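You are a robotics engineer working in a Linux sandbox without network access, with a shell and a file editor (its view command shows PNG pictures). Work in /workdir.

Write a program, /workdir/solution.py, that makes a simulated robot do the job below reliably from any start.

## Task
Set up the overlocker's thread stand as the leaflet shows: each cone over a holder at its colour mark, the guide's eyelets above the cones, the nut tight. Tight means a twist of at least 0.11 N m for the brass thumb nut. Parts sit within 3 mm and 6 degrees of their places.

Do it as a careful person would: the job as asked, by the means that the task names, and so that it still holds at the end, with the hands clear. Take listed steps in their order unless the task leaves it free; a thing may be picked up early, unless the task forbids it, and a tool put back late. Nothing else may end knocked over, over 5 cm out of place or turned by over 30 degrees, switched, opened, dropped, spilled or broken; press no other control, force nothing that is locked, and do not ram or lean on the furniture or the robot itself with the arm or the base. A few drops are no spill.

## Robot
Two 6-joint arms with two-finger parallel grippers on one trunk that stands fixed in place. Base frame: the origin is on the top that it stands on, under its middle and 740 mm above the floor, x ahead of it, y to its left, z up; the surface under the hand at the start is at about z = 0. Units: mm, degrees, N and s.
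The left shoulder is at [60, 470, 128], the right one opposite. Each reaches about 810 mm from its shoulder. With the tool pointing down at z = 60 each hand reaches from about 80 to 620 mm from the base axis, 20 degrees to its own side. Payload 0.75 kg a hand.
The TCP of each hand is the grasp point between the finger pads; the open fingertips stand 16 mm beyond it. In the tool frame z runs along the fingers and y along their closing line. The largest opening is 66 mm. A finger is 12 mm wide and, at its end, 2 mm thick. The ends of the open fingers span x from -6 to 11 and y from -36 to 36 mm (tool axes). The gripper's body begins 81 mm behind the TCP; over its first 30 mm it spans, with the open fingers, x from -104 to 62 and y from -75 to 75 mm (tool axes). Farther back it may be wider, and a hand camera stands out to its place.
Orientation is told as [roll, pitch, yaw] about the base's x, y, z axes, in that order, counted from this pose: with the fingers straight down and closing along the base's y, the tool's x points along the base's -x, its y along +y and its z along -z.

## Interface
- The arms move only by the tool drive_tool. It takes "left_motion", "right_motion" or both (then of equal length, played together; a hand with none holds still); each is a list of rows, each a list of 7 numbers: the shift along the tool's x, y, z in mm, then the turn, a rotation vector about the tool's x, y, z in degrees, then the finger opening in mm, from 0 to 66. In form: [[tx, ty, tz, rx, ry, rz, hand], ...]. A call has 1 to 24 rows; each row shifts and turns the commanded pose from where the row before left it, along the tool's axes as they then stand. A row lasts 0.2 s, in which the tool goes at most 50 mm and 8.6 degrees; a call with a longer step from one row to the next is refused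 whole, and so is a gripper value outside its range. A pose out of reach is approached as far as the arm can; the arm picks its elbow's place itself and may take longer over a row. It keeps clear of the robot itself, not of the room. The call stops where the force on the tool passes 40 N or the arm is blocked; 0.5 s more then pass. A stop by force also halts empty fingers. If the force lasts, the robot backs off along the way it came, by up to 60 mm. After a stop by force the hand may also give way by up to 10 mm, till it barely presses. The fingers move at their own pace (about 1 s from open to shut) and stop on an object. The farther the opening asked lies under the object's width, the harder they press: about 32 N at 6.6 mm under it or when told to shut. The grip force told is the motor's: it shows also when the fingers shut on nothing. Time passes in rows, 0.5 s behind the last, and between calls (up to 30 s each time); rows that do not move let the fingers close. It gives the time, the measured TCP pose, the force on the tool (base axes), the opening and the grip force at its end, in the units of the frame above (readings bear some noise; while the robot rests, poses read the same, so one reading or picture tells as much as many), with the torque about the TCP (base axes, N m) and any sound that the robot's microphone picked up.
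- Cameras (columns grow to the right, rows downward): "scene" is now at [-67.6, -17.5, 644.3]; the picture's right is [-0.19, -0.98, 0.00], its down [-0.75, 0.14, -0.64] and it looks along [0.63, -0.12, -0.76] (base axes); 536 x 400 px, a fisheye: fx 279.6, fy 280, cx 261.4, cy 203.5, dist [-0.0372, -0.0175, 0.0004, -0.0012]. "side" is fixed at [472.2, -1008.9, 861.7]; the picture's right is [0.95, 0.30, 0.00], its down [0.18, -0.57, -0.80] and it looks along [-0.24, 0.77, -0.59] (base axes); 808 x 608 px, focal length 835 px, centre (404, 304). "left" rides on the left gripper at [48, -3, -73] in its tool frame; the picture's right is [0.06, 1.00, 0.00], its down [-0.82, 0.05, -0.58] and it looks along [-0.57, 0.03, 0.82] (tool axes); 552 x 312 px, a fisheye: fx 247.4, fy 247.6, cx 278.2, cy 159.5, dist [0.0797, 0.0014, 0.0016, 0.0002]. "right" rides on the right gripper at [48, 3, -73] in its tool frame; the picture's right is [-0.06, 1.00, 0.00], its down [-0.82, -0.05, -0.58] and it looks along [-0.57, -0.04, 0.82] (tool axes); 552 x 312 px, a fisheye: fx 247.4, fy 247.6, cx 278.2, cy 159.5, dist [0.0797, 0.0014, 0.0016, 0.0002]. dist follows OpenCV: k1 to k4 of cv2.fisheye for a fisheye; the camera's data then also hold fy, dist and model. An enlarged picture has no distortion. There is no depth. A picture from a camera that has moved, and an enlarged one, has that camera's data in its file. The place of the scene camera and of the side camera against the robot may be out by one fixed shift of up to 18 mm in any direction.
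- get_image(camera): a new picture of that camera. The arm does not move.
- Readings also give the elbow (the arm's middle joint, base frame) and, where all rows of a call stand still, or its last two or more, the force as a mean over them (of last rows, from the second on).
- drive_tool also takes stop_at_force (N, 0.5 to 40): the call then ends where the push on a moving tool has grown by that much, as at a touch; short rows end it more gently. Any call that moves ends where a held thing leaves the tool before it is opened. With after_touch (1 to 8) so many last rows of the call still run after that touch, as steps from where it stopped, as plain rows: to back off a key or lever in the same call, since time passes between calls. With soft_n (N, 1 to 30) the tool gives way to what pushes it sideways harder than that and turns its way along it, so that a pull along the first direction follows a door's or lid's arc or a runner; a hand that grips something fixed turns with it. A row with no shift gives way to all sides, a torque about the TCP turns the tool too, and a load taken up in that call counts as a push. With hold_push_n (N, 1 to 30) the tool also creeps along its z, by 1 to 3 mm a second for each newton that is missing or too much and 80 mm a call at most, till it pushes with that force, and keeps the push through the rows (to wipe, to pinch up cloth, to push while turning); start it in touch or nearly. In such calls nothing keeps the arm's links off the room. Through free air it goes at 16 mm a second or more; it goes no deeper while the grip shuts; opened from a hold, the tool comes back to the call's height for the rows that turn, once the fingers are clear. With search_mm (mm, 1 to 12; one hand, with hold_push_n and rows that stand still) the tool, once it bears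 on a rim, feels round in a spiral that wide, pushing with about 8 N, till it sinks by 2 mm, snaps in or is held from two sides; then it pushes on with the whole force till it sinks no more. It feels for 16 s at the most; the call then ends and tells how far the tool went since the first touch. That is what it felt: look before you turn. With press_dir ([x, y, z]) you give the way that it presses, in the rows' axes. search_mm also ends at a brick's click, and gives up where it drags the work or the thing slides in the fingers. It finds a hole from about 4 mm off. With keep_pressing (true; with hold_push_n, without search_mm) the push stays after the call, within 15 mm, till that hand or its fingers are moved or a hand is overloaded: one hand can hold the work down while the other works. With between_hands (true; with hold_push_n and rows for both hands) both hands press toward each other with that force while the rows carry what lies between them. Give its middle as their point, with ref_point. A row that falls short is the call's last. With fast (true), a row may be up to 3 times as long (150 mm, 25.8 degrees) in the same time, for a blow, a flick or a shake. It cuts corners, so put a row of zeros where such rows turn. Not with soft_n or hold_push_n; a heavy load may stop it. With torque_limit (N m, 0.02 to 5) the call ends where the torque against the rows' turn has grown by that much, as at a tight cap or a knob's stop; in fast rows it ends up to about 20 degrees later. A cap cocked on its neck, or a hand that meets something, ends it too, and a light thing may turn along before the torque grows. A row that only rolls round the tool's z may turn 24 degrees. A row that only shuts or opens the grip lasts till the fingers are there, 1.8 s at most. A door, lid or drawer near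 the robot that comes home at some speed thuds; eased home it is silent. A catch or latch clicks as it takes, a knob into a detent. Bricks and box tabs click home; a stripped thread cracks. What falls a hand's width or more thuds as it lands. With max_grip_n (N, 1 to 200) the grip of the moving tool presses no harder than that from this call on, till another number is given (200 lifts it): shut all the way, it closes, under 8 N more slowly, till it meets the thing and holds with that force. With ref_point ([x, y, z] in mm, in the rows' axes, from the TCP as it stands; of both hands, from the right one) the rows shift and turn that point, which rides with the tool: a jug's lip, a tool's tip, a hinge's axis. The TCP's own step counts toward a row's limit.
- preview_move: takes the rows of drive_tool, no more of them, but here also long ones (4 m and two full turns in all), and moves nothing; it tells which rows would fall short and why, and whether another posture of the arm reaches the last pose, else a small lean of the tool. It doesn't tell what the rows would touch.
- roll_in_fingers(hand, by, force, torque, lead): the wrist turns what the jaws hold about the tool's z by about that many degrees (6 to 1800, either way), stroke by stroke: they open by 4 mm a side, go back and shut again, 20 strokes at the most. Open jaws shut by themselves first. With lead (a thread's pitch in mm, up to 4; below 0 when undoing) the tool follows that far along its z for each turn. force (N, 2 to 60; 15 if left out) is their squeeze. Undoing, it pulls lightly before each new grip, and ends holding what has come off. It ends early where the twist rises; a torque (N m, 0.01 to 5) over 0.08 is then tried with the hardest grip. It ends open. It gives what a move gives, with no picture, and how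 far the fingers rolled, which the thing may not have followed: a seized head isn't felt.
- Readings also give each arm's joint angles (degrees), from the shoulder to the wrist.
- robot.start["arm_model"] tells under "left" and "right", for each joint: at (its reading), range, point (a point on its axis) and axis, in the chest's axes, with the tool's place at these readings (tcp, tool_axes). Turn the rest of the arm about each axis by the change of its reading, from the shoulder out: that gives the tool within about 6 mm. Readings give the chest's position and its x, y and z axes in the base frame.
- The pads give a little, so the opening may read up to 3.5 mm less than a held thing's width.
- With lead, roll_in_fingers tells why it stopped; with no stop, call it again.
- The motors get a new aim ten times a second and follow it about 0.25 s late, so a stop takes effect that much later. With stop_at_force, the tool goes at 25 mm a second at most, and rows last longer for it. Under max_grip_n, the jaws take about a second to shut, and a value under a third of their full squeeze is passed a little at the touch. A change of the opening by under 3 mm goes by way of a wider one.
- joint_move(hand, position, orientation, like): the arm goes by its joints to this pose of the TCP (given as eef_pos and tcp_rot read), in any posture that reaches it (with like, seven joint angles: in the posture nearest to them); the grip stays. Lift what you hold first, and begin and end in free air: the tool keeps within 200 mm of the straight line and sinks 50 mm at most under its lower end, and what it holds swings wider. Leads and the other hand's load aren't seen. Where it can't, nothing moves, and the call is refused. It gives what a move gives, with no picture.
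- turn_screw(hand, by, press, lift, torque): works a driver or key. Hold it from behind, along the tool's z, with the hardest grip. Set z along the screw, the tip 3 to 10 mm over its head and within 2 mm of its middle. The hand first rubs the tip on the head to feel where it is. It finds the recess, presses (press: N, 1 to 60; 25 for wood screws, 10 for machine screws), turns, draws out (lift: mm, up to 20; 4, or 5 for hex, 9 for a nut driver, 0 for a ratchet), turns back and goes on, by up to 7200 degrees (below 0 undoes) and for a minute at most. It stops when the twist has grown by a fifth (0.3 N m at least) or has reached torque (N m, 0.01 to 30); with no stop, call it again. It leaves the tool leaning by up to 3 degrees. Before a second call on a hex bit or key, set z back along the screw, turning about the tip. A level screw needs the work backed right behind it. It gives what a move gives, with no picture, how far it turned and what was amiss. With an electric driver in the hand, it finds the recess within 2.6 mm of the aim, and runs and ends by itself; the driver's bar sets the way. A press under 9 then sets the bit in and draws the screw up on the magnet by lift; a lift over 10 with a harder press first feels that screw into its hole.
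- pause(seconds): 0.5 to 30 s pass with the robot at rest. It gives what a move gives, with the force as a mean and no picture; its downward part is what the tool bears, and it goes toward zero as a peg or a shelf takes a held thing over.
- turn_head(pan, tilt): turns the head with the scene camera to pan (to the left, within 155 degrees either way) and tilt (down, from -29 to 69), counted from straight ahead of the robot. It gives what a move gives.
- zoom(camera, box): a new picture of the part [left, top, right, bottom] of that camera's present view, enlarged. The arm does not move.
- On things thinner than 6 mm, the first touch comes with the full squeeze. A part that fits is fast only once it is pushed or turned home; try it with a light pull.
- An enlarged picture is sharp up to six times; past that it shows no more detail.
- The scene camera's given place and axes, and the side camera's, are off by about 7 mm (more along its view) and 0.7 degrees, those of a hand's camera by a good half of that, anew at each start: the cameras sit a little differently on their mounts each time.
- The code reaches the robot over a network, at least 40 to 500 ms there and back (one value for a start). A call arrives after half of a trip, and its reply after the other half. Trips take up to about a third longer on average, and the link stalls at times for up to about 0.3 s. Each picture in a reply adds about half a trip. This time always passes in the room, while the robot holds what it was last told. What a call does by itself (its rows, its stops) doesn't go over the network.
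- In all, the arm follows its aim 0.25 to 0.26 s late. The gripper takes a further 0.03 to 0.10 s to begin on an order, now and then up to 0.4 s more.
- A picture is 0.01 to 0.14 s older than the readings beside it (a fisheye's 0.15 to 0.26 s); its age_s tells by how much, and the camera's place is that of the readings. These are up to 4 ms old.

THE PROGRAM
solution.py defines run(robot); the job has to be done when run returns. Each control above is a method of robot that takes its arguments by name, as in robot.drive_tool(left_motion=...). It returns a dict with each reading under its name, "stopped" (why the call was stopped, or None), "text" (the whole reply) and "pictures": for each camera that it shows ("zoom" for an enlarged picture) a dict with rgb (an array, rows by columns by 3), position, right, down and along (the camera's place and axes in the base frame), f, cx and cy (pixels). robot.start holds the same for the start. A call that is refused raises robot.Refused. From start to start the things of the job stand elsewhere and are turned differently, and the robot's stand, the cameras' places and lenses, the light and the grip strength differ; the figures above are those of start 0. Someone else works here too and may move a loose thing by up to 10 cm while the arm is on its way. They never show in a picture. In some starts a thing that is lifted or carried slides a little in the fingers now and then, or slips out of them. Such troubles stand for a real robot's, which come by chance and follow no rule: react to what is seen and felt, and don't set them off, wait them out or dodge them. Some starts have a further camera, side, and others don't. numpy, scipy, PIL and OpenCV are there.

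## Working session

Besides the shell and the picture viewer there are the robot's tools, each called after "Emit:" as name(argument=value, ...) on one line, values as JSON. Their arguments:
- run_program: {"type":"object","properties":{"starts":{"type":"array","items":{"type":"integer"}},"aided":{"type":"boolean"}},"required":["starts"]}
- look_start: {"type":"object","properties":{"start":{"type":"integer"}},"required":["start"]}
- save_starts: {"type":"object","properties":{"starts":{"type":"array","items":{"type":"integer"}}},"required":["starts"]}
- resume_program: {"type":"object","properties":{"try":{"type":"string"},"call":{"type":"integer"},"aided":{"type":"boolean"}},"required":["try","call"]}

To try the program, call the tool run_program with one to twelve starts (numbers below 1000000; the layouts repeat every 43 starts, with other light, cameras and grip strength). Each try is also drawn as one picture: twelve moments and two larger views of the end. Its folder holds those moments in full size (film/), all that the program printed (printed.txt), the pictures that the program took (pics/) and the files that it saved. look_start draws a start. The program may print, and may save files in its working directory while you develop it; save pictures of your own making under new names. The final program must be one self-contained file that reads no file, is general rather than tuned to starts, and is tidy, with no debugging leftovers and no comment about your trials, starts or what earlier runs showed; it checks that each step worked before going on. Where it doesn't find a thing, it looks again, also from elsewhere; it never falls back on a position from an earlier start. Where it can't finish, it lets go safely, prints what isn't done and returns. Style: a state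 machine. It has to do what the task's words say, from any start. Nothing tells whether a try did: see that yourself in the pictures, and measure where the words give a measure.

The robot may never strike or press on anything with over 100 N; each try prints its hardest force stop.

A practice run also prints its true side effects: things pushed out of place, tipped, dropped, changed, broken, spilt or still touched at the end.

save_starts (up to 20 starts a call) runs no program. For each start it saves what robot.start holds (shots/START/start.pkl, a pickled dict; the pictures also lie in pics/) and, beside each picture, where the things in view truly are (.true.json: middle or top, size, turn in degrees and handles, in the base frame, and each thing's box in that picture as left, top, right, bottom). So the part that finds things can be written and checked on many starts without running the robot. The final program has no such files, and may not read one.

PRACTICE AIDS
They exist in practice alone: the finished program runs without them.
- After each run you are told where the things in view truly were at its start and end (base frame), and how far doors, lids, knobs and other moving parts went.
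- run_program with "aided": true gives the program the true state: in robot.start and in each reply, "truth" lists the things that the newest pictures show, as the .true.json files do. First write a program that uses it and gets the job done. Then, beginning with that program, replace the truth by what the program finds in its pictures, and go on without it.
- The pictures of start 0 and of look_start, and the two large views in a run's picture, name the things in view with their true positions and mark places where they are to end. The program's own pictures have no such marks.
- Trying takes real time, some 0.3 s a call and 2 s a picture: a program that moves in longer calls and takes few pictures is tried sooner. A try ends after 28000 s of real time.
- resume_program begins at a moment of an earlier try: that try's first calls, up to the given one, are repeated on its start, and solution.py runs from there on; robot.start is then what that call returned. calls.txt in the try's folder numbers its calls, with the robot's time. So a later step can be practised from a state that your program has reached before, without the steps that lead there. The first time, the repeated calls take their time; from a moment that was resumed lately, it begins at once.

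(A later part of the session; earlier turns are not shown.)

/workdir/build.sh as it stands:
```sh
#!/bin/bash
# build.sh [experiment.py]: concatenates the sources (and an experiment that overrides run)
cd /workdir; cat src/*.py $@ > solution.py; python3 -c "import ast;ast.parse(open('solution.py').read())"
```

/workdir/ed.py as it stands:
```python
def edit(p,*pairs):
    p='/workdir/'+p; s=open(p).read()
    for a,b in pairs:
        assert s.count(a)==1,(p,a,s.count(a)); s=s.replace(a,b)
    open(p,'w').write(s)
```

```bash
cd /workdir && cat src/j_job.py
```

```text
# ----------------------------------------------------------------------------------- the job

MOST_TROUBLES = 30
MOST_MOVES = 14         # of one part
TIGHT = 0.15            # N m; the twist to which the nut is turned
RUN_DOWN = 1750.0       # degrees after which the nut is still clear of the guide
LONGEST_RUN = 3200.0    # degrees after which a nut that runs on its thread has long been tight
# From where the left hand's camera looks for lost parts: x, y and heading. The right mirrors it.
VANTAGES = ((260, 330, -40), (430, 260, -90), (150, 150, 0), (200, 450, 0))
# From where a hand's camera looks at the plate: off the arm's bearing, lean and height.
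CALIBRATIONS = ((0, 0, 190), (-45, 12, 175), (45, 0, 200), (0, 25, 175), (20, 10, 220), (-20, 5, 230),
                (0, 15, 240))


class Job:
    """The state machine. Each state is a method that returns the next state."""

    def __init__(self, robot):
        self.robot, self.head, self.scene = robot, Head(robot), None
        self.arms = [Arm(robot, hand) for hand in ("left", "right")]
        self.part = self.seat = self.grip = self.goal = None    # the transfer under way
        self.held = None            # the part's pose in the tool's frame while it is carried
        self.sag = 0.0              # how much lower than that it may hang
        self.attempts = 0           # to get the held part into its seat
        self.turned = 0.0           # how far the nut has been turned
        self.tight, self.square = False, True
        self.shaken = False         # a trouble over the stand may have upset what stood on it
        self.troubles = collections.Counter()   # by the name of the state

    def run(self):
        state = self.prepare
        while state:
            state = self.step(state)

    def step(self, state):
        try:
            return state()
        except (Trouble, self.robot.Refused, ValueError) as trouble:
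            print(f"{state.__name__}: {trouble}")
            self.troubles[state.__name__] += 1
        if sum(self.troubles.values()) <= MOST_TROUBLES:
            return self.recover
        return self.report if state == self.finish else self.finish

    # Moves that several states use.

    def travel(self, arm, goal, opening=None):
        """Takes a hand to a pose: low if it carries a part, else over all that could stand there."""
        balls = hand_balls(max(arm.opening, opening or 0))
        loaded = self.held is not None and arm is self.grip.arm
        if loaded:
            load = apply(self.held, self.part.kind.outline)
            load = np.r_[load, load - self.sag * arm.tool[2, :3]] if self.sag else load
            balls = np.r_[balls, np.c_[load, np.ones(len(load))]]
        height = 155.0 if apart(goal, arm.tool) > 110 and not loaded else 0.0
        room = self.scene.room(self.part if loaded else None)
        arm.move(*find_route(arm, goal, room, balls, height), opening=opening)

    def park(self, arm):
        if not arm.parked():
            self.travel(arm, arm.parking())

    def approach(self, arm, goal, opening=OPEN):
        """Takes an empty hand to a pose, once the other is out of the way."""
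        self.park(self.arms[arm is self.arms[0]])
        arm.sync()
        self.travel(arm, goal, opening)

    def overlook(self, view=HEAD_VIEWS[0]):
        """Clears the head's view and takes a picture."""
        for arm in self.arms:
            self.park(arm)
        self.head.look(*view)

    def close_in(self):
        """Takes the hand before the part, and measures it from there; gives how far off it was."""
        part, grip = self.part, self.grip
        self.approach(grip.arm, backed(grip.tool(part.pose), grip.standoff))
        for slack in (9, 28):
            seen = self.measure(grip.arm, part, part.pose, slack)
            if seen is not None:
                moved = norm(grip.tool(seen)[:3, 3] - grip.tool(part.pose)[:3, 3])
                part.place(seen)
                return moved
        part.doubt()
        raise Trouble(f"the {part.kind.name} is not where it was")

    def seize(self):
        """Grips the part that the hand stands before."""
        part, grip, arm = self.part, self.grip, self.grip.arm
        tool = grip.tool(part.pose)
        arm.move(backed(tool, grip.standoff - 25), arm.raised(tool, 8), opening=grip.opening, pace=0.5)
        arm.creep(grip.pad, apply(tool, grip.pad), gap=2, tolerance=1.0)
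        arm.lower(apply(arm.tool, grip.pad)[2] - apply(tool, grip.pad)[2])
        arm.grip(0)
        if abs(arm.opening - grip.width) > 5.5:
            raise Trouble(f"the fingers miss the {part.kind.name}")
        self.held, self.sag = inv(arm.tool) @ part.pose, 0.0
        self.held[1, 3] -= apply(self.held, grip.pinch)[1]

    def confirm_hold(self):
        if not self.grip.arm.holds():
            raise Trouble(f"the {self.part.kind.name} is not in the fingers")
        if self.grip.arm.opening < self.grip.width - 6 and not self.sag:
            raise Trouble(f"the {self.part.kind.name} has slid till the fingers hold only its tip")

    def foot_height(self):
        return (self.grip.arm.tool @ self.held)[2, 3]

    def carrying_at(self, height):
        """The tool's pose with the held part over its goal, its foot at this height."""
        return shifted(self.goal, UP * (height - self.goal[2, 3])) @ inv(self.held)

    def enter(self, mouth):
        """Lowers the held part into a mouth at this height; if it bears on the rim, tries beside."""
        arm, foot, tool = self.grip.arm, self.held[:3, 3], self.carrying_at(mouth)
        hops = [y * Y_AXIS for y in (1.4, -1.4, 2.8, -2.8)]
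        if mouth == self.part.kind.mouth:
            hops = [1.7 * level(a) for a in range(0, 360, 60)]
            arm.move(shifted(tool, HOVER * UP), pace=0.3)
        for hop in [np.zeros(3)] + hops:
            aim = shifted(tool, self.goal[:3, :3] @ hop)
            arm.move(arm.raised(aim, 7), pace=0.15)
            arm.creep(foot, apply(aim, foot), gap=2.5, tolerance=0.5)
            arm.lower(self.foot_height() - mouth + 8)
            for turn, radius in enumerate((2.5, 4)):
                if self.foot_height() > mouth - 3.5:
                    arm.stir(foot, radius, 180 * turn)
            if self.foot_height() < mouth - 3.5:
                return True
            arm.lower(-4)
        return False

    def sink(self):
        """Takes the held part down from its mouth into its seat; True if it gets there."""
        arm, kind, foot = self.grip.arm, self.part.kind, self.held[:3, 3]
        tool = self.carrying_at(kind.seat)
        if kind in CONES.values():      # it has play on its holder
            arm.move(arm.raised(tool, 6), pace=0.2)
            arm.creep(foot, apply(tool, foot), gap=2, tolerance=0.6)
            arm.lower(self.foot_height() - kind.seat + 1)
        elif kind is NUT:
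            arm.lower(self.foot_height() - kind.seat + 2)
        else:
            drift = ((arm.tool @ self.held) - self.goal)[:3, 3] * (1, 1, 0)
            arm.move(shifted(tool, drift / 2 + 2 * UP), pace=0.2, free=False)
            arm.lower(min(self.foot_height() - kind.seat + 8, 16))
            if self.foot_height() < kind.seat - 5:
                raise Trouble(f"nothing bears the {kind.name}")
            if self.foot_height() > kind.seat + 3.5:
                arm.stir(foot, 4, 0)
        return self.foot_height() < kind.seat + 3.5

    # Looks that several states use.

    def measure(self, arm, part, guess, slack, turn=3):
        """The pose of a part at rest, which may be off the guess by slack and turn, or None."""
        kind, step, shift = part.kind, max(1, slack / 14), max(8, slack)
        sight = Sight(arm, grown(apply(guess, kind.outline), slack + 4))
        if part.astray():
            near = around(guess, pose(apply(guess, kind.height / 2 * UP)), sliding(slack, step, 9, 3))
            sigma = (shift, shift, shift, 8, 8, 8 if kind.period else 0.3)
        else:
            near = guess @ twists(sliding(slack, step, turn * bool(kind.period), turn / 3))
            sigma = (shift, shift, 2, 0.5, 0.5, turn)
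        seen = sight.find(kind.shape, guess, sigma, near, self.scene.things(part))
        return seen.pose if seen.support > 0.62 and seen.count > 30 else None

    def measure_hold(self):
        """The part's pose in the tool's frame, or None. It may have slid or swung in the fingers."""
        arm, kind = self.grip.arm, self.part.kind
        slides = grid((14, 2), (0, 1), (20, 2), (0, 1), (24, 4)) + (0, 0, 14, 0, 0)
        for offsets, slack in ((grid((4, 1), (1, 1), (5, 1), (0, 1), (6, 1.5)), 3), (slides, 15)):
            guess = arm.tool @ self.held
            sight = Sight(arm, grown(apply(guess, kind.outline), 2 * slack))
            near = around(guess, sight.tool @ pose(PINCH), offsets)
            seen = sight.find(kind.shape, guess, [slack] * 6, near, self.scene.things(self.part))
            if seen.support > 0.66:
                return inv(sight.tool) @ seen.pose
        return None

    def seen_inside(self, mouth):
        """Whether the held part is seen with its foot well below the height of a mouth."""
        held = self.measure_hold()
        return held is not None and (self.grip.arm.tool @ held)[2, 3] < mouth - 4

    def fix_stand(self, arm):
        """Calibrates an arm on the plate and on what stands on it."""
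        stand, loaded = self.scene.stand, self.held is not None
        shape, others = self.scene.landmark(self.part if loaded else None)
        others += [(self.part.kind.shape, arm.tool @ self.held)] if loaded else []
        outline = apply(stand, shape.edges(apply(inv(stand), arm.tool[:3, 3]))[:, :3])
        return Sight(arm, outline).fix_stand(shape, stand, others)

    def fix_stud(self, arm, kind, where):
        """Corrects an arm by where its camera sees the stud, past the guide or the nut at a pose."""
        stud = self.scene.stand @ pose(NUT.mouth * UP)
        sight = Sight(arm, apply(stud, np.r_[grown(0 * UP, 25), grown(-45 * UP, 45)]))
        others = [(cone.shape, self.scene.part_of(cone).pose) for cone in CONES.values()]
        near = stud @ twists(grid((4, 1), (4, 1), (3, 1.5), (0, 1), (0, 1), (4.5, 1.5)))
        seen = sight.find(MATES[kind], stud, (2, 2, 2, 0.8, 0.8, 3), near,
                          others + [(kind.shape, where)])
        if seen.support > 0.6 and seen.count > 40:
            arm.foot = arm.foot + (stud - seen.pose)[:3, 3]

    def eyes(self):
        """Cameras at one place after another: the head's turned about, then the hands'."""
        for view in HEAD_VIEWS:
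            self.overlook(view)
            yield self.head
        for arm, (x, y, yaw) in itertools.product(self.arms, VANTAGES):
            side = np.sign(arm.chain.shoulder[1])
            tool = pose((x, side * y, 270), tool_rotation(side * yaw))
            if ease(arm, [tool], self.scene.room(), hand_balls(OPEN)) > 0.7:
                self.approach(arm, tool)
                yield HandEye(arm, self.head)

    def follow_traces(self, part, visited):
        """Takes a hand's camera to each place where a lost part may be, the latest first."""
        for trace in part.traces[::-1]:
            place = apply(trace, part.kind.height / 2 * UP) * (1, 1, 0) + 20 * UP
            if part.pose is None and all(norm(place - other) > 60 for other in visited):
                visited.append(place)
                views = views_of(self.arms, place, self.scene.bounds + self.scene.things())
                if views:
                    arm, tool = views[(part.searches + part.doubts) % len(views)]
                    self.approach(arm, tool)
                    self.scene.seek_near(HandEye(arm, self.head), part, place)

    def plan(self, seat, early=False):
        """Sets up a transfer for a seat, or to a spot on the way there; False if there is none.

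        Early, it sets up only a transfer of a part that the steps before it would put out of reach."""
        def rooms(part):
            now = self.scene.room(part)
            return now, self.scene.room_at(seat.step) if early else now

        parts = sorted((part for part in self.scene.loose(seat.kind) if not part.astray()),
                       key=lambda part: apart(part.pose, seat.pose))
        plans = [(plan_transfer(self.arms, seat.kind, part.pose, seat.pose, rooms(part)[1]), part)
                 for part in parts]
        best, part = max(plans, key=lambda plan: plan[0].score, default=(Transfer(), None))
        if best.score < 0.5 and parts and parts[0].moves < MOST_MOVES:
            relay = plan_relay(self.arms, seat.kind, parts[0].pose, seat.pose, *rooms(parts[0]))
            if relay.score > 1.35 * best.score:
                return self.adopt(relay, parts[0])
        if early and part:
            part.cleared = best.score > 0
            return False
        return self.adopt(best, part, seat) or any(self.rescue(part) for part in parts)

    def rescue(self, part):
        """Sets up a transfer to a free spot for a part in a bad place; False if there is none."""
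        seat = next(seat for seat in self.scene.open_seats() if seat.kind is part.kind)
        room = self.scene.room(part)
        grips = any_grips(self.arms, part.kind, part.pose, room) if part.moves < MOST_MOVES else []
        return self.adopt(plan_rescue(part.kind, grips, part.pose, seat.pose, room), part)

    def adopt(self, transfer, part, seat=None):
        self.part, self.seat, self.grip, self.goal = part, seat, transfer.grip, transfer.goal
        return transfer.score > 0

    # The states.

    def prepare(self):
        """Parks the arms, and finds the stand and its colour marks."""
        for arm in self.arms:
            arm.sync()
            arm.move(arm.parking(), opening=OPEN)
        for pan, tilt in HEAD_VIEWS:
            self.head.look(pan, tilt)
            if (stand := self.head.find_plate()) is not None:
                self.scene = Scene(self.arms, stand, self.head.marks(stand))
                return self.survey
        raise Trouble("the plate is not to be seen")

    def survey(self):
        self.overlook()
        return self.take_stock

    def take_stock(self):
        """Makes sure that each loose part is where it was, and looks for those that are not."""
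        self.scene.verify(self.head)
        if self.shaken:
            self.scene.verify_stack(self.head)
        self.shaken = False
        self.scene.seek(self.head)
        if not any(part.pose is None or part.dropped for part in self.scene.parts):
            self.head.remember()
        return self.calibrate if any(len(arm.sightings) < 2 for arm in self.arms) else self.choose

    def calibrate(self):
        """Each hand's camera looks at its fingertips and at the plate from several postures."""
        middle = apply(self.scene.stand, PLATE_MIDDLE)
        for arm, (i, (askew, lean, height)) in itertools.product(self.arms, enumerate(CALIBRATIONS)):
            yaw = heading(middle - arm.chain.shoulder) + askew
            place = middle - (90 + 3 * lean) * level(yaw) + height * UP
            tool = arm.drawn_in(pose(place, tool_rotation(yaw, lean)), 0, slack=45)
            enough = len(arm.sightings) >= 4 and arm.finger_fits
            if enough or ease(arm, [tool], self.scene.room(), hand_balls(OPEN)) < 1:
                continue
            self.approach(arm, tool, 30 if i % 2 else OPEN)
            if len(arm.finger_fits) < 2:
                tips = itertools.product((-15, 15), vec(1, -1) * (arm.opening / 2 + 16), (22, -10))
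                Sight(arm, apply(arm.tool, list(tips))).fix_fingers()
            self.fix_stand(arm)
        if any(len(arm.sightings) < 2 for arm in self.arms):
            raise Trouble("a hand's camera does not find the plate")
        return self.choose

    def choose(self):
        """Picks what to do next: the first open seat's part, or what is left once all are seated."""
        seats, self.grip = self.scene.open_seats(), None
        if not self.square:
            return self.straighten
        if not seats:
            if self.tight:
                return self.finish
            return self.tighten if self.turned < LONGEST_RUN else self.turn_over
        step = seats[0].step
        if any(part.searches < 1 + (part.kind in STEPS[step]) for part in self.scene.lost()):
            return self.search
        if any(self.rescue(part) for part in self.scene.parts if part.astray()):
            return self.fetch
        for seat in seats[-2:]:
            if 0 < step < seat.step and not self.scene.part_of(seat.kind).cleared:
                if self.plan(seat, early=True):
                    return self.fetch
        for seat in seats:
            if seat.step == step and self.plan(seat):
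                return self.fetch
        doubtful = [part for kind in STEPS[step] for part in self.scene.loose(kind)]
        if not doubtful:
            return self.finish
        for part in doubtful:
            part.doubt()
        raise Trouble(f"no {doubtful[0].kind.name} is within reach")

    def search(self):
        """Looks for the lost parts from other places, and closely where there is a trace of them."""
        visited = collections.defaultdict(list)
        for eye in self.eyes():
            self.scene.seek(eye, thorough=True)
            for part in self.scene.lost():
                self.follow_traces(part, visited[part])
            if not self.scene.lost():
                break
        for part in self.scene.lost():
            part.searches += 1
        return self.choose

    def fetch(self):
        """Looks at the part from close by, grips it and lifts it."""
        if self.close_in() > 8:
            return self.choose
        arm, lift = self.grip.arm, lift_for(self.part.kind, self.part.pose)
        self.seize()
        arm.move(shifted(arm.tool, UP * lift), pace=0.4, free=False)
        self.confirm_hold()
        self.attempts = 0
        return self.carry

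    def carry(self):
        """Takes the part over its goal."""
        height = self.part.kind.mouth if self.seat else self.goal[2, 3] + self.sag
        hover = self.carrying_at(height + HOVER)
        if self.seat and self.part.kind is GUIDE:       # it would hide the stud
            hover = shifted(hover, -22 * self.goal[:3, 0])
        self.travel(self.grip.arm, hover)
        self.confirm_hold()
        return self.align

    def align(self):
        """Measures how the part sits in the fingers, and where the stand is."""
        arm, kind, held = self.grip.arm, self.part.kind, self.measure_hold()
        self.confirm_hold()
        if held is None and self.seat:
            raise Trouble(f"the {kind.name} does not sit well in the fingers")
        if held is not None:
            change, self.held = untwist(inv(self.held) @ held), held
            if max(norm(change[:3]), norm(change[3:5])) > 7 and self.attempts < 4:
                self.attempts += 1
                return self.carry
        self.fix_stand(arm)
        if self.seat and kind in MATES:
            self.fix_stud(arm, kind, arm.tool @ self.held)
        return self.insert if self.seat else self.set_down

    def insert(self):
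        """Puts the part into its seat; where that fails, it rises for another look.

        One that binds on the way down is let go to drop home: a pull could draw out the mast under it."""
        kind = self.part.kind
        mouths = [kind.mouth] + [UPPER.seat + UPPER_TENON] * (kind is GUIDE)
        if all(self.enter(mouth) for mouth in mouths):
            if self.sink() or kind in STACK and self.seen_inside(mouths[-1]):
                self.confirm_hold()
                return self.release
        self.grip.arm.move(self.carrying_at(kind.mouth + HOVER), pace=0.3, free=False)
        self.attempts += 1
        if self.attempts >= 4:
            raise Trouble(f"the {kind.name} does not go into its seat")
        return self.carry

    def set_down(self):
        """Sets the part on the table."""
        arm, height = self.grip.arm, self.goal[2, 3]
        arm.move(arm.raised(self.carrying_at(height), 5 + self.sag), pace=0.15)
        arm.settle(self.foot_height() - height + 3)
        self.confirm_hold()
        return self.release

    def release(self):
        self.part.put(self.goal)
        self.held = None
        self.grip.arm.withdraw(self.grip.standoff)
        return self.check if self.seat else self.survey

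    def check(self):
        """Looks whether the part is in its seat, from the hand and then from the head."""
        part, seat, height = self.part, self.seat, self.goal[2, 3]
        on_masts = part.kind in MATES       # these may be left leaning
        near = self.measure(self.grip.arm, part, self.goal, 14 if on_masts else 6, 6)
        part.pose = self.goal if near is None else near
        self.overlook()
        seen = self.head.examine(part.kind, upright(*part.pose[:2, 3], height, yaw_of(self.goal)),
                                 self.scene.things(part), SEATED_SIGMA)
        if seen.support < 0.75 and near is None:
            part.lose(dropped=True)
            raise Trouble(f"the {part.kind.name} is not where it was put")
        if part.pose[2, 3] > height + 3.5:
            raise Trouble(f"the {part.kind.name} is not all the way down")
        best = near if seen.support < 0.75 else seen.pose
        part.pose = upright(*best[:2, 3], height, yaw_of(best))
        off = apart(part.pose, seat.pose)
        if off > (16 if on_masts else 5):
            raise Trouble(f"the {part.kind.name} is {off:.0f} mm off its seat")
        if part.kind in CONES.values() and off > 2 and self.attempts < 6:
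            return self.centre
        part.seat, part.dropped, self.square = seat, False, not on_masts or off < 3.5
        return self.take_stock

    def centre(self):
        """Shifts a cone in its play on the holder, by as much as it was seen off its seat."""
        part, seat = self.part, self.seat.pose
        off = (part.pose - seat)[:2, 3]
        self.attempts += 2
        self.close_in()
        self.goal = upright(*(part.pose[:2, 3] - off), seat[2, 3], yaw_of(part.pose))
        self.seize()
        self.sink()
        return self.release

    def tighten(self):
        """Turns the nut down stroke by stroke, till it has twice resisted with the full twist.

        The strokes carry the guide round in its play, so it is set straight shortly before the
        nut clamps it, and again at the end."""
        nut = self.scene.part_of(NUT)
        pinch = nut.seat.pose[:3, 3] + (NUT_TOP - THREAD_LENGTH) * UP
        self.grip = stroke = plan_stroke(self.arms, pinch, self.scene.room_at(STEPS.index([LOWER])))
        arm, stops = stroke.arm, 0
        self.approach(arm, backed(stroke.tool(0), 50))
        self.fix_stud(arm, NUT, nut.pose)
        arm.move(stroke.tool(0), opening=38, pace=0.3)
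        pause_at, self.square = RUN_DOWN if self.turned < RUN_DOWN else LONGEST_RUN, False
        while stops < 2 and self.turned < pause_at:
            arm.follow(arm.joints_for(stroke.arc(stroke.swing)))
            arm.grip(0)
            if abs(arm.opening - NUT.widths[0]) > 4:
                raise Trouble("the fingers miss the nut")
            resists = arm.wind(stroke.arc(-stroke.swing, 4 if stops else 7.5, press=1.5), TIGHT)
            arm.grip(33)
            arm.sync()
            stops = stops + 1 if resists else 0
            self.turned += 0 if resists else 2 * stroke.swing
        arm.follow(arm.joints_for(stroke.arc(0)))
        arm.withdraw()
        self.tight = stops == 2
        nut.pose = shifted(nut.seat.pose, -THREAD_LENGTH * UP)
        return self.straighten

    def turn_over(self):
        """A nut that only spins is upside down, which does not show. From now on it counts as that,
        so it is taken off and stood up like any fallen part."""
        nut = self.scene.part_of(NUT)
        nut.pose = nut.pose @ pose(NUT_TOP * UP, rot(180 * X_AXIS))
        nut.seat, nut.dropped, self.turned = None, True, 0.0
        raise Trouble("the thread does not take the nut")

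    def straighten(self):
        """Grips the guide's bar as it should stand: that turns it and rights the masts.

        While it is loose it is first turned too far by its play, so that the masts come along."""
        guide = self.scene.part_of(GUIDE)
        seat, room = guide.seat.pose, self.scene.room_at(guide.seat.step)
        grips = [Grip(arm, GUIDE, turn, lean, (1, y, 0)) for arm in self.arms for y in (78, -78)
                 for turn in (90, -90) for lean in (0, 10, 20, 30, 40, -10, -20, -30)]
        self.grip = grip = max(grips, key=lambda grip: grip.rate(seat, room))
        arm = grip.arm
        self.approach(arm, backed(grip.tool(seat), grip.standoff))
        self.fix_stand(arm)
        for angle in (0,) if self.tight else (GUIDE_PLAY, 0):
            arm.grip(OPEN)
            arm.move(grip.tool(seat @ upright(0, 0, 0, angle)), pace=0.3)
            arm.grip(30)
            arm.grip(0)
            arm.relax()
        arm.withdraw(grip.standoff)
        seen = self.measure(arm, guide, seat, 4)
        most = min(4.0, 1.1 + 0.5 * self.troubles["straighten"])
        if seen is None or apart(seen, seat) > 3 or abs(yaw_of(inv(seat) @ seen)) > most:
            raise Trouble("the guide does not stand straight")
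        guide.pose, self.square = seen, True
        return self.check_nut if self.tight else self.choose

    def check_nut(self):
        """Looks whether the tight nut bears on the guide."""
        down = self.scene.part_of(GUIDE).pose @ pose(GUIDE_TOP * UP)
        sight = Sight(self.grip.arm, apply(down, grown(8 * UP, 22)))
        seen = sight.find(NUT.shape, down, (0.3, 0.3, 4, 0.3, 0.3, 1),
                          down @ twists(grid((1, 1), (1, 1), (6, 0.5))))
        if seen.support > 0.6 and (seen.pose - down)[2, 3] > 2:
            self.tight = False
            raise Trouble("the nut sticks above the guide")
        return self.choose

    def recover(self):
        """After a trouble: sets a held part aside or frees the hands, and takes stock anew."""
        grip, next_state = self.grip, self.survey if self.scene else self.prepare
        if grip:
            grip.arm.failures[grip.kind, grip.lean] += 1
        for arm in self.arms:
            arm.sync()
        if self.held is not None:
            self.shaken = self.shaken or self.seat is not None
            grip.arm.grip(0)
            if grip.arm.holds():
                return self.set_aside
            if self.seat and apart(grip.arm.tool @ self.held, self.goal) < 15:
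                next_state = self.check     # it may have fallen into its seat
            self.part.lose(dropped=True)
            self.part.traces.append(grip.arm.tool @ self.held)
            self.held = None
        for arm in self.arms:
            if not arm.parked():
                with contextlib.suppress(Trouble):      # the arm may be at the end of its range
                    arm.withdraw()
                    arm.unflip()
        return next_state

    def set_aside(self):
        """Finds a free spot for the held part, which may have slid to the end of the fingers."""
        arm, kind = self.grip.arm, self.part.kind
        now, room = arm.tool @ self.held, self.scene.room(self.part)
        self.sag = min(35.0, kind.height - self.grip.pinch[2] + 4)
        if self.seat and apart(now, self.goal) < 20 and now[2, 3] < kind.mouth + HOVER / 2:
            arm.move(shifted(arm.tool, UP * lift_for(kind, now)), pace=0.3, free=False)
        self.grip.held = self.held
        transfer = plan_rescue(kind, [(1.0, self.grip)], now, now, room)
        if transfer.score <= 0:
            raise Trouble(f"there is no spot for the {kind.name}")
        self.adopt(transfer, self.part)
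        return self.carry

    def finish(self):
        """Lets go of all and clears the hands."""
        if self.held is not None:
            self.grip.arm.put_down(self.foot_height())
            self.held = None
        for arm in self.arms if self.scene else ():
            if arm.aim_opening < OPEN:
                arm.withdraw()
            self.park(arm)
        return self.report

    def report(self):
        undone = ["the stand is not found"]
        if self.scene:
            undone = [f"no {seat.kind.name} in its seat" for seat in self.scene.open_seats()]
        undone += ["the nut is not tight"] * (not self.tight)
        undone += ["the guide is askew"] * (not self.square)
        print("Not done: " + "; ".join(undone) if undone else "The thread stand is set up.")


def run(robot):
    Job(robot).run()
```

```bash
cd /workdir && python3 - <<'E'
from ed import edit
edit('src/j_job.py',('''        One that binds on the way down is let go to drop home: a pull could draw out the mast under it."""''','''        One that binds on the way down is let go to drop home: a pull could draw out the mast below."""'''))
E
./build.sh x/harness.py x/jam.py; awk 'length>105 {print FILENAME": "FNR}' src/*.py
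```

```text
(no output)
```

Emit:
run_program(starts=[302,303,304,305,306,307,308,309,310,311,312,313])

```text
start 302: the program ran to its end; ended at 304 s after 183 calls; force stops 0; side effects: none; picture: runs/061_start302/film.png
truly, at the start (base frame, mm): white cone holder middle [99.0, 261.0, 20.0], turned 93.0 degrees; white cone holder middle [198.0, 223.0, 20.0], turned -167.0 degrees; white cone holder middle [319.0, 272.0, 20.0], turned -85.0 degrees; white cone holder middle [239.0, 372.0, 20.0], turned -118.0 degrees; yellow thread cone middle [454.0, -283.0, 55.0], turned 62.0 degrees; teal thread cone middle [167.0, -191.0, 55.0], turned 147.0 degrees; black thread cone middle [369.0, -370.0, 55.0], turned -81.0 degrees; red thread cone middle [264.0, -243.0, 55.0], turned -79.0 degrees; silver lower mast middle [440.0, 335.0, 59.0], turned -90.0 degrees; black upper mast middle [440.0, 265.0, 53.0], turned -90.0 degrees; grey thread guide middle [452.0, -13.0, 7.0], turned -95.0 degrees; brass thumb nut middle [432.0, 188.0, 6.0], turned 20.0 degrees; leaflet middle [651.0, 73.0, 133.0], turned -86.0 degrees
truly, at the end (base frame, mm): white cone holder middle [99.0, 261.0, 20.0], turned 93.0 degrees; white cone holder middle [198.0, 223.0, 20.0], turned -167.0 degrees; white cone holder middle [319.0, 272.0, 20.0], turned -85.0 degrees; white cone holder middle [239.0, 372.0, 20.0], turned -118.0 degrees; yellow thread cone middle [454.0, -283.0, 55.0], turned 62.0 degrees; teal thread cone middle [167.0, -191.0, 55.0], turned 147.0 degrees; black thread cone middle [369.0, -370.0, 55.0], turned -81.0 degrees; red thread cone middle [264.0, -243.0, 55.0], turned -79.0 degrees; silver lower mast middle [355.0, 0.0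, 71.0], turned -90.0 degrees; black upper mast middle [355.0, 0.0, 155.0], turned -90.0 degrees; grey thread guide middle [326.0, 0.0, 183.0], turned -90.0 degrees; brass thumb nut middle [432.0, 188.0, 6.0], turned 20.0 degrees
#183 end t303 calls 183 seated 3 troubles {}

start 303: the program ran to its end; ended at 815 s after 505 calls; force stops 0; side effects: none; picture: runs/061_start303/film.png
truly, at the start (base frame, mm): white cone holder middle [308.0, 127.0, 20.0], turned 177.0 degrees; white cone holder middle [311.0, 236.0, 20.0], turned -169.0 degrees; white cone holder middle [385.0, 115.0, 20.0], turned -101.0 degrees; white cone holder middle [402.0, 332.0, 20.0], turned 72.0 degrees; yellow thread cone middle [466.0, -409.0, 55.0], turned 97.0 degrees; teal thread cone middle [147.0, -311.0, 55.0], turned -99.0 degrees; black thread cone middle [357.0, -503.0, 55.0], turned -59.0 degrees; red thread cone middle [293.0, -350.0, 55.0], turned 40.0 degrees; silver lower mast middle [440.0, 235.0, 59.0], turned -90.0 degrees; black upper mast middle [440.0, 165.0, 53.0], turned -90.0 degrees; grey thread guide middle [473.0, -158.0, 7.0], turned -91.0 degrees; brass thumb nut middle [457.0, 63.0, 6.0], turned 88.0 degrees; leaflet middle [640.0, -15.0, 133.0], turned -93.0 degrees
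truly, at the end (base frame, mm): white cone holder middle [308.0, 127.0, 20.0], turned 177.0 degrees; white cone holder middle [311.0, 236.0, 20.0], turned -169.0 degrees; white cone holder middle [385.0, 115.0, 20.0], turned -101.0 degrees; white cone holder middle [402.0, 332.0, 20.0], turned 72.0 degrees; yellow thread cone middle [466.0, -409.0, 55.0], turned 97.0 degrees; teal thread cone middle [147.0, -311.0, 55.0], turned -99.0 degrees; black thread cone middle [357.0, -503.0, 55.0], turned -59.0 degrees; red thread cone middle [293.0, -350.0, 55.0], turned 40.0 degrees; silver lower mast middle [292.0, 363.0, 55.0], turned -89.0 degrees; black upper mast middle [195.0, -127.0, 49.0], turned -76.0 degrees; grey thread guide middle [473.0, -158.0, 7.0], turned -91.0 degrees; brass thumb nut middle [457.0, 63.0, 6.0], turned 88.0 degrees; leaflet middle [640.0, -15.0, 133.0], turned -93.0 degrees
#88 faked
#109 insert: nothing bears the upper mast
#135 stack [] 0.51
#193 fetch: the lower mast is not where it was
#505 end t781 calls 505 seated 0 troubles {'insert': 1, 'fetch': 1}

start 304: the program ran to its end; ended at 556 s after 342 calls; force stops 0; side effects: none; picture: runs/061_start304/film.png
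truly, at the start (base frame, mm): white cone holder middle [121.0, 232.0, 20.0], turned -30.0 degrees; white cone holder middle [157.0, 352.0, 20.0], turned 176.0 degrees; white cone holder middle [201.0, 169.0, 20.0], turned -170.0 degrees; white cone holder middle [206.0, 281.0, 20.0], turned -157.0 degrees; yellow thread cone middle [259.0, -465.0, 55.0], turned 140.0 degrees; teal thread cone middle [12.0, -240.0, 55.0], turned 50.0 degrees; black thread cone middle [100.0, -329.0, 55.0], turned -101.0 degrees; red thread cone middle [230.0, -327.0, 55.0], turned -64.0 degrees; silver lower mast middle [290.0, 285.0, 59.0], turned -90.0 degrees; black upper mast middle [290.0, 215.0, 53.0], turned -90.0 degrees; grey thread guide middle [285.0, -96.0, 7.0], turned -87.0 degrees; brass thumb nut middle [264.0, 118.0, 6.0], turned 81.0 degrees; leaflet middle [486.0, -110.0, 133.0], turned -93.0 degrees
truly, at the end (base frame, mm): white cone holder middle [121.0, 232.0, 20.0], turned -30.0 degrees; white cone holder middle [157.0, 352.0, 20.0], turned 176.0 degrees; white cone holder middle [201.0, 169.0, 20.0], turned -170.0 degrees; white cone holder middle [206.0, 281.0, 20.0], turned -157.0 degrees; yellow thread cone middle [259.0, -465.0, 55.0], turned 140.0 degrees; teal thread cone middle [12.0, -240.0, 55.0], turned 50.0 degrees; black thread cone middle [100.0, -329.0, 55.0], turned -101.0 degrees; red thread cone middle [230.0, -327.0, 55.0], turned -64.0 degrees; silver lower mast middle [378.0, 250.0, 55.0], turned -126.0 degrees; black upper mast middle [353.0, -27.0, 49.0], turned -61.0 degrees; grey thread guide middle [285.0, -96.0, 7.0], turned -87.0 degrees; brass thumb nut middle [264.0, 118.0, 6.0], turned 81.0 degrees; leaflet middle [486.0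, -110.0, 133.0], turned -93.0 degrees
#90 faked
#111 insert: nothing bears the upper mast
#138 stack [] 0.34
#342 end t476 calls 342 seated 0 troubles {'insert': 1}

start 305: the program ran to its end; ended at 894 s after 558 calls; force stops 0; side effects: none; picture: runs/061_start305/film.png
truly, at the start (base frame, mm): white cone holder middle [144.0, 35.0, 20.0], turned 17.0 degrees; white cone holder middle [248.0, 172.0, 20.0], turned 102.0 degrees; white cone holder middle [317.0, 218.0, 20.0], turned -84.0 degrees; white cone holder middle [176.0, 261.0, 20.0], turned 51.0 degrees; yellow thread cone middle [401.0, -502.0, 55.0], turned 100.0 degrees; teal thread cone middle [83.0, -279.0, 55.0], turned -15.0 degrees; black thread cone middle [188.0, -397.0, 55.0], turned -64.0 degrees; red thread cone middle [257.0, -313.0, 55.0], turned 92.0 degrees; silver lower mast middle [440.0, 235.0, 59.0], turned -90.0 degrees; black upper mast middle [440.0, 165.0, 53.0], turned -90.0 degrees; grey thread guide middle [456.0, -125.0, 7.0], turned -106.0 degrees; brass thumb nut middle [414.0, 100.0, 6.0], turned -70.0 degrees; leaflet middle [663.0, -90.0, 133.0], turned -89.0 degrees
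truly, at the end (base frame, mm): white cone holder middle [144.0, 35.0, 20.0], turned 17.0 degrees; white cone holder middle [248.0, 172.0, 20.0], turned 102.0 degrees; white cone holder middle [317.0, 218.0, 20.0], turned -84.0 degrees; white cone holder middle [176.0, 261.0, 20.0], turned 51.0 degrees; yellow thread cone middle [401.0, -502.0, 55.0], turned 100.0 degrees; teal thread cone middle [83.0, -279.0, 55.0], turned -15.0 degrees; black thread cone middle [188.0, -397.0, 55.0], turned -64.0 degrees; red thread cone middle [257.0, -313.0, 55.0], turned 92.0 degrees; silver lower mast middle [291.0, 364.0, 55.0], turned -89.0 degrees; black upper mast middle [415.0, -7.0, 49.0], turned -51.0 degrees; grey thread guide middle [456.0, -125.0, 7.0], turned -106.0 degrees; brass thumb nut middle [414.0, 100.0, 6.0], turned -70.0 degrees
#93 faked
#114 insert: nothing bears the upper mast
#139 stack [] 0.28
#558 end t888 calls 558 seated 0 troubles {'insert': 1}

start 306: the program ran to its end; ended at 276 s after 187 calls; force stops 0; side effects: none; picture: runs/061_start306/film.png
truly, at the start (base frame, mm): white cone holder middle [113.0, 281.0, 20.0], turned 122.0 degrees; white cone holder middle [235.0, 441.0, 20.0], turned 15.0 degrees; white cone holder middle [240.0, 300.0, 20.0], turned -36.0 degrees; white cone holder middle [321.0, 328.0, 20.0], turned 135.0 degrees; yellow thread cone middle [390.0, -294.0, 55.0], turned -60.0 degrees; teal thread cone middle [166.0, -210.0, 55.0], turned -112.0 degrees; black thread cone middle [209.0, -383.0, 55.0], turned -53.0 degrees; red thread cone middle [272.0, -195.0, 55.0], turned 72.0 degrees; silver lower mast middle [440.0, 385.0, 59.0], turned -90.0 degrees; black upper mast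 middle [440.0, 315.0, 53.0], turned -90.0 degrees; grey thread guide middle [462.0, 9.0, 7.0], turned -86.0 degrees; brass thumb nut middle [431.0, 193.0, 6.0], turned -150.0 degrees; leaflet middle [638.0, 68.0, 133.0], turned -94.0 degrees
truly, at the end (base frame, mm): white cone holder middle [113.0, 281.0, 20.0], turned 122.0 degrees; white cone holder middle [235.0, 441.0, 20.0], turned 15.0 degrees; white cone holder middle [240.0, 300.0, 20.0], turned -36.0 degrees; white cone holder middle [321.0, 328.0, 20.0], turned 135.0 degrees; yellow thread cone middle [390.0, -294.0, 55.0], turned -60.0 degrees; teal thread cone middle [166.0, -210.0, 55.0], turned -112.0 degrees; black thread cone middle [209.0, -383.0, 55.0], turned -53.0 degrees; red thread cone middle [272.0, -195.0, 55.0], turned 72.0 degrees; silver lower mast middle [355.0, 50.0, 71.0], turned -90.0 degrees; black upper mast middle [354.0, 51.0, 155.0], turned -90.0 degrees; grey thread guide middle [325.0, 51.0, 183.0], turned -90.0 degrees; brass thumb nut middle [431.0, 193.0, 6.0], turned -150.0 degrees
#177 inside guide True -8.9
#187 end t275 calls 187 seated 3 troubles {}

start 307: the program ran to its end; ended at 547 s after 320 calls; force stops 0; side effects: none; picture: runs/061_start307/film.png
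truly, at the start (base frame, mm): white cone holder middle [110.0, 209.0, 20.0], turned -65.0 degrees; white cone holder middle [0.0, 239.0, 20.0], turned 159.0 degrees; white cone holder middle [216.0, 203.0, 20.0], turned -127.0 degrees; white cone holder middle [146.0, 316.0, 20.0], turned 58.0 degrees; yellow thread cone middle [427.0, -424.0, 55.0], turned -1.0 degrees; teal thread cone middle [84.0, -236.0, 55.0], turned 97.0 degrees; black thread cone middle [193.0, -458.0, 55.0], turned -98.0 degrees; red thread cone middle [202.0, -297.0, 55.0], turned -25.0 degrees; silver lower mast middle [340.0, 285.0, 59.0], turned -90.0 degrees; black upper mast middle [340.0, 215.0, 53.0], turned -90.0 degrees; grey thread guide middle [343.0, -92.0, 7.0], turned -86.0 degrees; brass thumb nut middle [346.0, 136.0, 6.0], turned -57.0 degrees; leaflet middle [528.0, 48.0, 133.0], turned -96.0 degrees
truly, at the end (base frame, mm): white cone holder middle [110.0, 209.0, 20.0], turned -65.0 degrees; white cone holder middle [0.0, 239.0, 20.0], turned 159.0 degrees; white cone holder middle [216.0, 203.0, 20.0], turned -127.0 degrees; white cone holder middle [146.0, 316.0, 20.0], turned 58.0 degrees; yellow thread cone middle [427.0, -424.0, 55.0], turned -1.0 degrees; teal thread cone middle [84.0, -236.0, 55.0], turned 97.0 degrees; black thread cone middle [193.0, -458.0, 55.0], turned -98.0 degrees; red thread cone middle [202.0, -297.0, 55.0], turned -25.0 degrees; silver lower mast middle [255.0, -50.0, 71.0], turned -90.0 degrees; black upper mast middle [254.0, -50.0, 155.0], turned -90.0 degrees; grey thread guide middle [225.0, -50.0, 183.0], turned -90.0 degrees; brass thumb nut middle [346.0, 136.0, 6.0], turned -57.0 degrees
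#94 inside lower mast False -19.3
#100 align: the lower mast does not sit well in the fingers
#126 stack [] 0.25
#320 end t545 calls 320 seated 3 troubles {'align': 1}

start 308: the program ran to its end; ended at 411 s after 239 calls; force stops 2, the hardest at 40 N; side effects: none; picture: runs/061_start308/film.png
truly, at the start (base frame, mm): white cone holder middle [201.0, 244.0, 20.0], turned 17.0 degrees; white cone holder middle [215.0, 339.0, 20.0], turned -66.0 degrees; white cone holder middle [337.0, 301.0, 20.0], turned -120.0 degrees; white cone holder middle [319.0, 449.0, 20.0], turned -98.0 degrees; yellow thread cone middle [265.0, -274.0, 55.0], turned 28.0 degrees; teal thread cone middle [189.0, -166.0, 55.0], turned 112.0 degrees; black thread cone middle [102.0, -241.0, 55.0], turned 78.0 degrees; red thread cone middle [448.0, -202.0, 55.0], turned 81.0 degrees; silver lower mast middle [440.0, 385.0, 59.0], turned -90.0 degrees; black upper mast middle [440.0, 315.0, 53.0], turned -90.0 degrees; grey thread guide middle [472.0, 41.0, 7.0], turned -84.0 degrees; brass thumb nut middle [501.0, 233.0, 6.0], turned 41.0 degrees
truly, at the end (base frame, mm): white cone holder middle [201.0, 244.0, 20.0], turned 17.0 degrees; white cone holder middle [215.0, 339.0, 20.0], turned -66.0 degrees; white cone holder middle [337.0, 301.0, 20.0], turned -120.0 degrees; white cone holder middle [319.0, 449.0, 20.0], turned -98.0 degrees; yellow thread cone middle [265.0, -274.0, 55.0], turned 28.0 degrees; teal thread cone middle [189.0, -166.0, 55.0], turned 112.0 degrees; black thread cone middle [102.0, -241.0, 55.0], turned 78.0 degrees; red thread cone middle [448.0, -202.0, 55.0], turned 81.0 degrees; silver lower mast middle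 [355.0, 50.0, 71.0], turned -90.0 degrees; black upper mast middle [354.0, 51.0, 155.0], turned -90.0 degrees; grey thread guide middle [325.0, 51.0, 183.0], turned -90.0 degrees; brass thumb nut middle [501.0, 233.0, 6.0], turned 41.0 degrees
#92 inside lower mast False -14.3
#93 insert: stopped in row 5 (left hand): the force on the tool passed its limit at 40 N (the readings are from after the stop); the commanded pose is now the measured one
#97 set_aside: stopped in row 5 (left hand): the force on the tool passed its limit at 40 N (the readings are from after the stop); the commanded pose is now the measured one
#122 stack [] 0.21
#239 end t410 calls 239 seated 3 troubles {'insert': 1, 'set_aside': 1}

start 309: the program ran to its end; ended at 684 s after 372 calls; force stops 0; side effects: none; picture: runs/061_start309/film.png
truly, at the start (base frame, mm): white cone holder middle [144.0, 41.0, 20.0], turned 35.0 degrees; white cone holder middle [168.0, 185.0, 20.0], turned 174.0 degrees; white cone holder middle [301.0, 177.0, 20.0], turned 147.0 degrees; white cone holder middle [228.0, 342.0, 20.0], turned -46.0 degrees; yellow thread cone middle [430.0, -345.0, 55.0], turned -143.0 degrees; teal thread cone middle [131.0, -304.0, 55.0], turned -99.0 degrees; black thread cone middle [187.0, -402.0, 55.0], turned -164.0 degrees; red thread cone middle [339.0, -346.0, 55.0], turned 75.0 degrees; silver lower mast middle [390.0, 285.0, 59.0], turned -90.0 degrees; black upper mast middle [390.0, 215.0, 53.0], turned -90.0 degrees; grey thread guide middle [434.0, -139.0, 7.0], turned -93.0 degrees; brass thumb nut middle [487.0, 65.0, 6.0], turned 101.0 degrees
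truly, at the end (base frame, mm): white cone holder middle [144.0, 41.0, 20.0], turned 35.0 degrees; white cone holder middle [168.0, 185.0, 20.0], turned 174.0 degrees; white cone holder middle [301.0, 177.0, 20.0], turned 147.0 degrees; white cone holder middle [228.0, 342.0, 20.0], turned -46.0 degrees; yellow thread cone middle [430.0, -345.0, 55.0], turned -143.0 degrees; teal thread cone middle [131.0, -304.0, 55.0], turned -99.0 degrees; black thread cone middle [187.0, -402.0, 55.0], turned -164.0 degrees; red thread cone middle [339.0, -346.0, 55.0], turned 75.0 degrees; silver lower mast middle [239.0, 412.0, 55.0], turned -90.0 degrees; black upper mast middle [368.0, 27.0, 49.0], turned -55.0 degrees; grey thread guide middle [434.0, -139.0, 7.0], turned -93.0 degrees; brass thumb nut middle [487.0, 65.0, 6.0], turned 101.0 degrees; leaflet middle [620.0, -115.0, 133.0], turned -91.0 degrees
#90 faked
#111 insert: nothing bears the upper mast
#136 stack [] 0.18
#372 end t646 calls 372 seated 0 troubles {'insert': 1}

start 310: the program ran to its end; ended at 573 s after 331 calls; force stops 0; side effects: none; picture: runs/061_start310/film.png
truly, at the start (base frame, mm): white cone holder middle [156.0, 155.0, 20.0], turned 47.0 degrees; white cone holder middle [55.0, 205.0, 20.0], turned 144.0 degrees; white cone holder middle [380.0, 77.0, 20.0], turned 170.0 degrees; white cone holder middle [299.0, 234.0, 20.0], turned -106.0 degrees; yellow thread cone middle [289.0, -468.0, 55.0], turned -91.0 degrees; teal thread cone middle [35.0, -281.0, 55.0], turned -178.0 degrees; black thread cone middle [202.0, -522.0, 55.0], turned 169.0 degrees; red thread cone middle [204.0, -320.0, 55.0], turned -75.0 degrees; silver lower mast middle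 [390.0, 235.0, 59.0], turned -90.0 degrees; black upper mast middle [390.0, 165.0, 53.0], turned -90.0 degrees; grey thread guide middle [411.0, -154.0, 7.0], turned -81.0 degrees; brass thumb nut middle [412.0, 19.0, 6.0], turned -62.0 degrees; leaflet middle [609.0, -60.0, 133.0], turned -90.0 degrees
truly, at the end (base frame, mm): white cone holder middle [156.0, 155.0, 20.0], turned 47.0 degrees; white cone holder middle [55.0, 205.0, 20.0], turned 144.0 degrees; white cone holder middle [380.0, 77.0, 20.0], turned 170.0 degrees; white cone holder middle [299.0, 234.0, 20.0], turned -106.0 degrees; yellow thread cone middle [289.0, -468.0, 55.0], turned -91.0 degrees; teal thread cone middle [35.0, -281.0, 55.0], turned -178.0 degrees; black thread cone middle [202.0, -522.0, 55.0], turned 169.0 degrees; red thread cone middle [204.0, -320.0, 55.0], turned -75.0 degrees; silver lower mast middle [241.0, 367.0, 55.0], turned -91.0 degrees; black upper mast middle [168.0, -149.0, 49.0], turned -81.0 degrees; grey thread guide middle [411.0, -154.0, 7.0], turned -81.0 degrees; brass thumb nut middle [412.0, 19.0, 6.0], turned -62.0 degrees
#89 faked
#113 insert: nothing bears the upper mast
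#140 stack [] 0.29
#331 end t562 calls 331 seated 0 troubles {'insert': 1}

start 311: the program ran to its end; ended at 272 s after 202 calls; force stops 0; side effects: none; picture: runs/061_start311/film.png
truly, at the start (base frame, mm): white cone holder middle [116.0, 207.0, 20.0], turned -166.0 degrees; white cone holder middle [20.0, 279.0, 20.0], turned 44.0 degrees; white cone holder middle [353.0, 153.0, 20.0], turned -165.0 degrees; white cone holder middle [263.0, 286.0, 20.0], turned 55.0 degrees; yellow thread cone middle [237.0, -304.0, 55.0], turned -62.0 degrees; teal thread cone middle [48.0, -194.0, 55.0], turned -4.0 degrees; black thread cone middle [41.0, -295.0, 55.0], turned -155.0 degrees; red thread cone middle [359.0, -270.0, 55.0], turned -49.0 degrees; silver lower mast middle [340.0, 335.0, 59.0], turned -90.0 degrees; black upper mast middle [340.0, 265.0, 53.0], turned -90.0 degrees; grey thread guide middle [348.0, -71.0, 7.0], turned -82.0 degrees; brass thumb nut middle [424.0, 172.0, 6.0], turned -145.0 degrees; leaflet middle [519.0, -83.0, 133.0], turned -90.0 degrees
truly, at the end (base frame, mm): white cone holder middle [116.0, 207.0, 20.0], turned -166.0 degrees; white cone holder middle [20.0, 279.0, 20.0], turned 44.0 degrees; white cone holder middle [353.0, 153.0, 20.0], turned -165.0 degrees; white cone holder middle [263.0, 286.0, 20.0], turned 55.0 degrees; yellow thread cone middle [237.0, -304.0, 55.0], turned -62.0 degrees; teal thread cone middle [48.0, -194.0, 55.0], turned -4.0 degrees; black thread cone middle [41.0, -295.0, 55.0], turned -155.0 degrees; red thread cone middle [359.0, -270.0, 55.0], turned -49.0 degrees; silver lower mast middle [255.0, 0.0, 71.0], turned -90.0 degrees; black upper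 mast middle [255.0, 0.0, 155.0], turned -90.0 degrees; grey thread guide middle [226.0, 0.0, 183.0], turned -90.0 degrees; brass thumb nut middle [424.0, 172.0, 6.0], turned -145.0 degrees
#99 inside lower mast True -17.7
#202 end t271 calls 202 seated 3 troubles {}

start 312: the program ran to its end; ended at 305 s after 190 calls; force stops 0; side effects: none; picture: runs/061_start312/film.png
truly, at the start (base frame, mm): white cone holder middle [245.0, 255.0, 20.0], turned -166.0 degrees; white cone holder middle [45.0, 268.0, 20.0], turned -79.0 degrees; white cone holder middle [331.0, 282.0, 20.0], turned -116.0 degrees; white cone holder middle [335.0, 360.0, 20.0], turned -130.0 degrees; yellow thread cone middle [432.0, -394.0, 55.0], turned -40.0 degrees; teal thread cone middle [139.0, -150.0, 55.0], turned -64.0 degrees; black thread cone middle [324.0, -370.0, 55.0], turned 140.0 degrees; red thread cone middle [413.0, -258.0, 55.0], turned -146.0 degrees; silver lower mast middle [440.0, 335.0, 59.0], turned -90.0 degrees; black upper mast middle [440.0, 265.0, 53.0], turned -90.0 degrees; grey thread guide middle [442.0, -41.0, 7.0], turned -94.0 degrees; brass thumb nut middle [419.0, 185.0, 6.0], turned 9.0 degrees
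truly, at the end (base frame, mm): white cone holder middle [245.0, 255.0, 20.0], turned -166.0 degrees; white cone holder middle [45.0, 268.0, 20.0], turned -79.0 degrees; white cone holder middle [331.0, 282.0, 20.0], turned -116.0 degrees; white cone holder middle [335.0, 360.0, 20.0], turned -130.0 degrees; yellow thread cone middle [432.0, -394.0, 55.0], turned -40.0 degrees; teal thread cone middle [139.0, -150.0, 55.0], turned -64.0 degrees; black thread cone middle [324.0, -370.0, 55.0], turned 140.0 degrees; red thread cone middle [413.0, -258.0, 55.0], turned -146.0 degrees; silver lower mast middle [355.0, 0.0, 71.0], turned -90.0 degrees; black upper mast middle [356.0, 1.0, 155.0], turned -90.0 degrees; grey thread guide middle [326.0, 1.0, 183.0], turned -90.0 degrees; brass thumb nut middle [419.0, 185.0, 6.0], turned 9.0 degrees
#190 end t304 calls 190 seated 3 troubles {}

start 313: the program ran to its end; ended at 269 s after 191 calls; force stops 0; side effects: none; picture: runs/061_start313/film.png
truly, at the start (base frame, mm): white cone holder middle [218.0, 81.0, 20.0], turned -142.0 degrees; white cone holder middle [222.0, 243.0, 20.0], turned -148.0 degrees; white cone holder middle [296.0, 91.0, 20.0], turned 3.0 degrees; white cone holder middle [333.0, 247.0, 20.0], turned -48.0 degrees; yellow thread cone middle [499.0, -540.0, 55.0], turned 42.0 degrees; teal thread cone middle [217.0, -360.0, 55.0], turned 55.0 degrees; black thread cone middle [202.0, -510.0, 55.0], turned -110.0 degrees; red thread cone middle [377.0, -431.0, 55.0], turned 118.0 degrees; silver lower mast middle [440.0, 185.0, 59.0], turned -90.0 degrees; black upper mast middle [440.0, 115.0, 53.0], turned -90.0 degrees; grey thread guide middle [449.0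, -220.0, 7.0], turned -82.0 degrees; brass thumb nut middle [512.0, 65.0, 6.0], turned -43.0 degrees; leaflet middle [633.0, -241.0, 133.0], turned -87.0 degrees
truly, at the end (base frame, mm): white cone holder middle [218.0, 81.0, 20.0], turned -142.0 degrees; white cone holder middle [222.0, 243.0, 20.0], turned -148.0 degrees; white cone holder middle [296.0, 91.0, 20.0], turned 3.0 degrees; white cone holder middle [333.0, 247.0, 20.0], turned -48.0 degrees; yellow thread cone middle [499.0, -540.0, 55.0], turned 42.0 degrees; teal thread cone middle [217.0, -360.0, 55.0], turned 55.0 degrees; black thread cone middle [202.0, -510.0, 55.0], turned -110.0 degrees; red thread cone middle [377.0, -431.0, 55.0], turned 118.0 degrees; silver lower mast middle [355.0, -150.0, 71.0], turned -90.0 degrees; black upper mast middle [355.0, -150.0, 155.0], turned -90.0 degrees; grey thread guide middle [325.0, -149.0, 183.0], turned -90.0 degrees; brass thumb nut middle [512.0, 65.0, 6.0], turned -43.0 degrees
#99 inside lower mast True -18.4
#191 end t269 calls 191 seated 3 troubles {}
```

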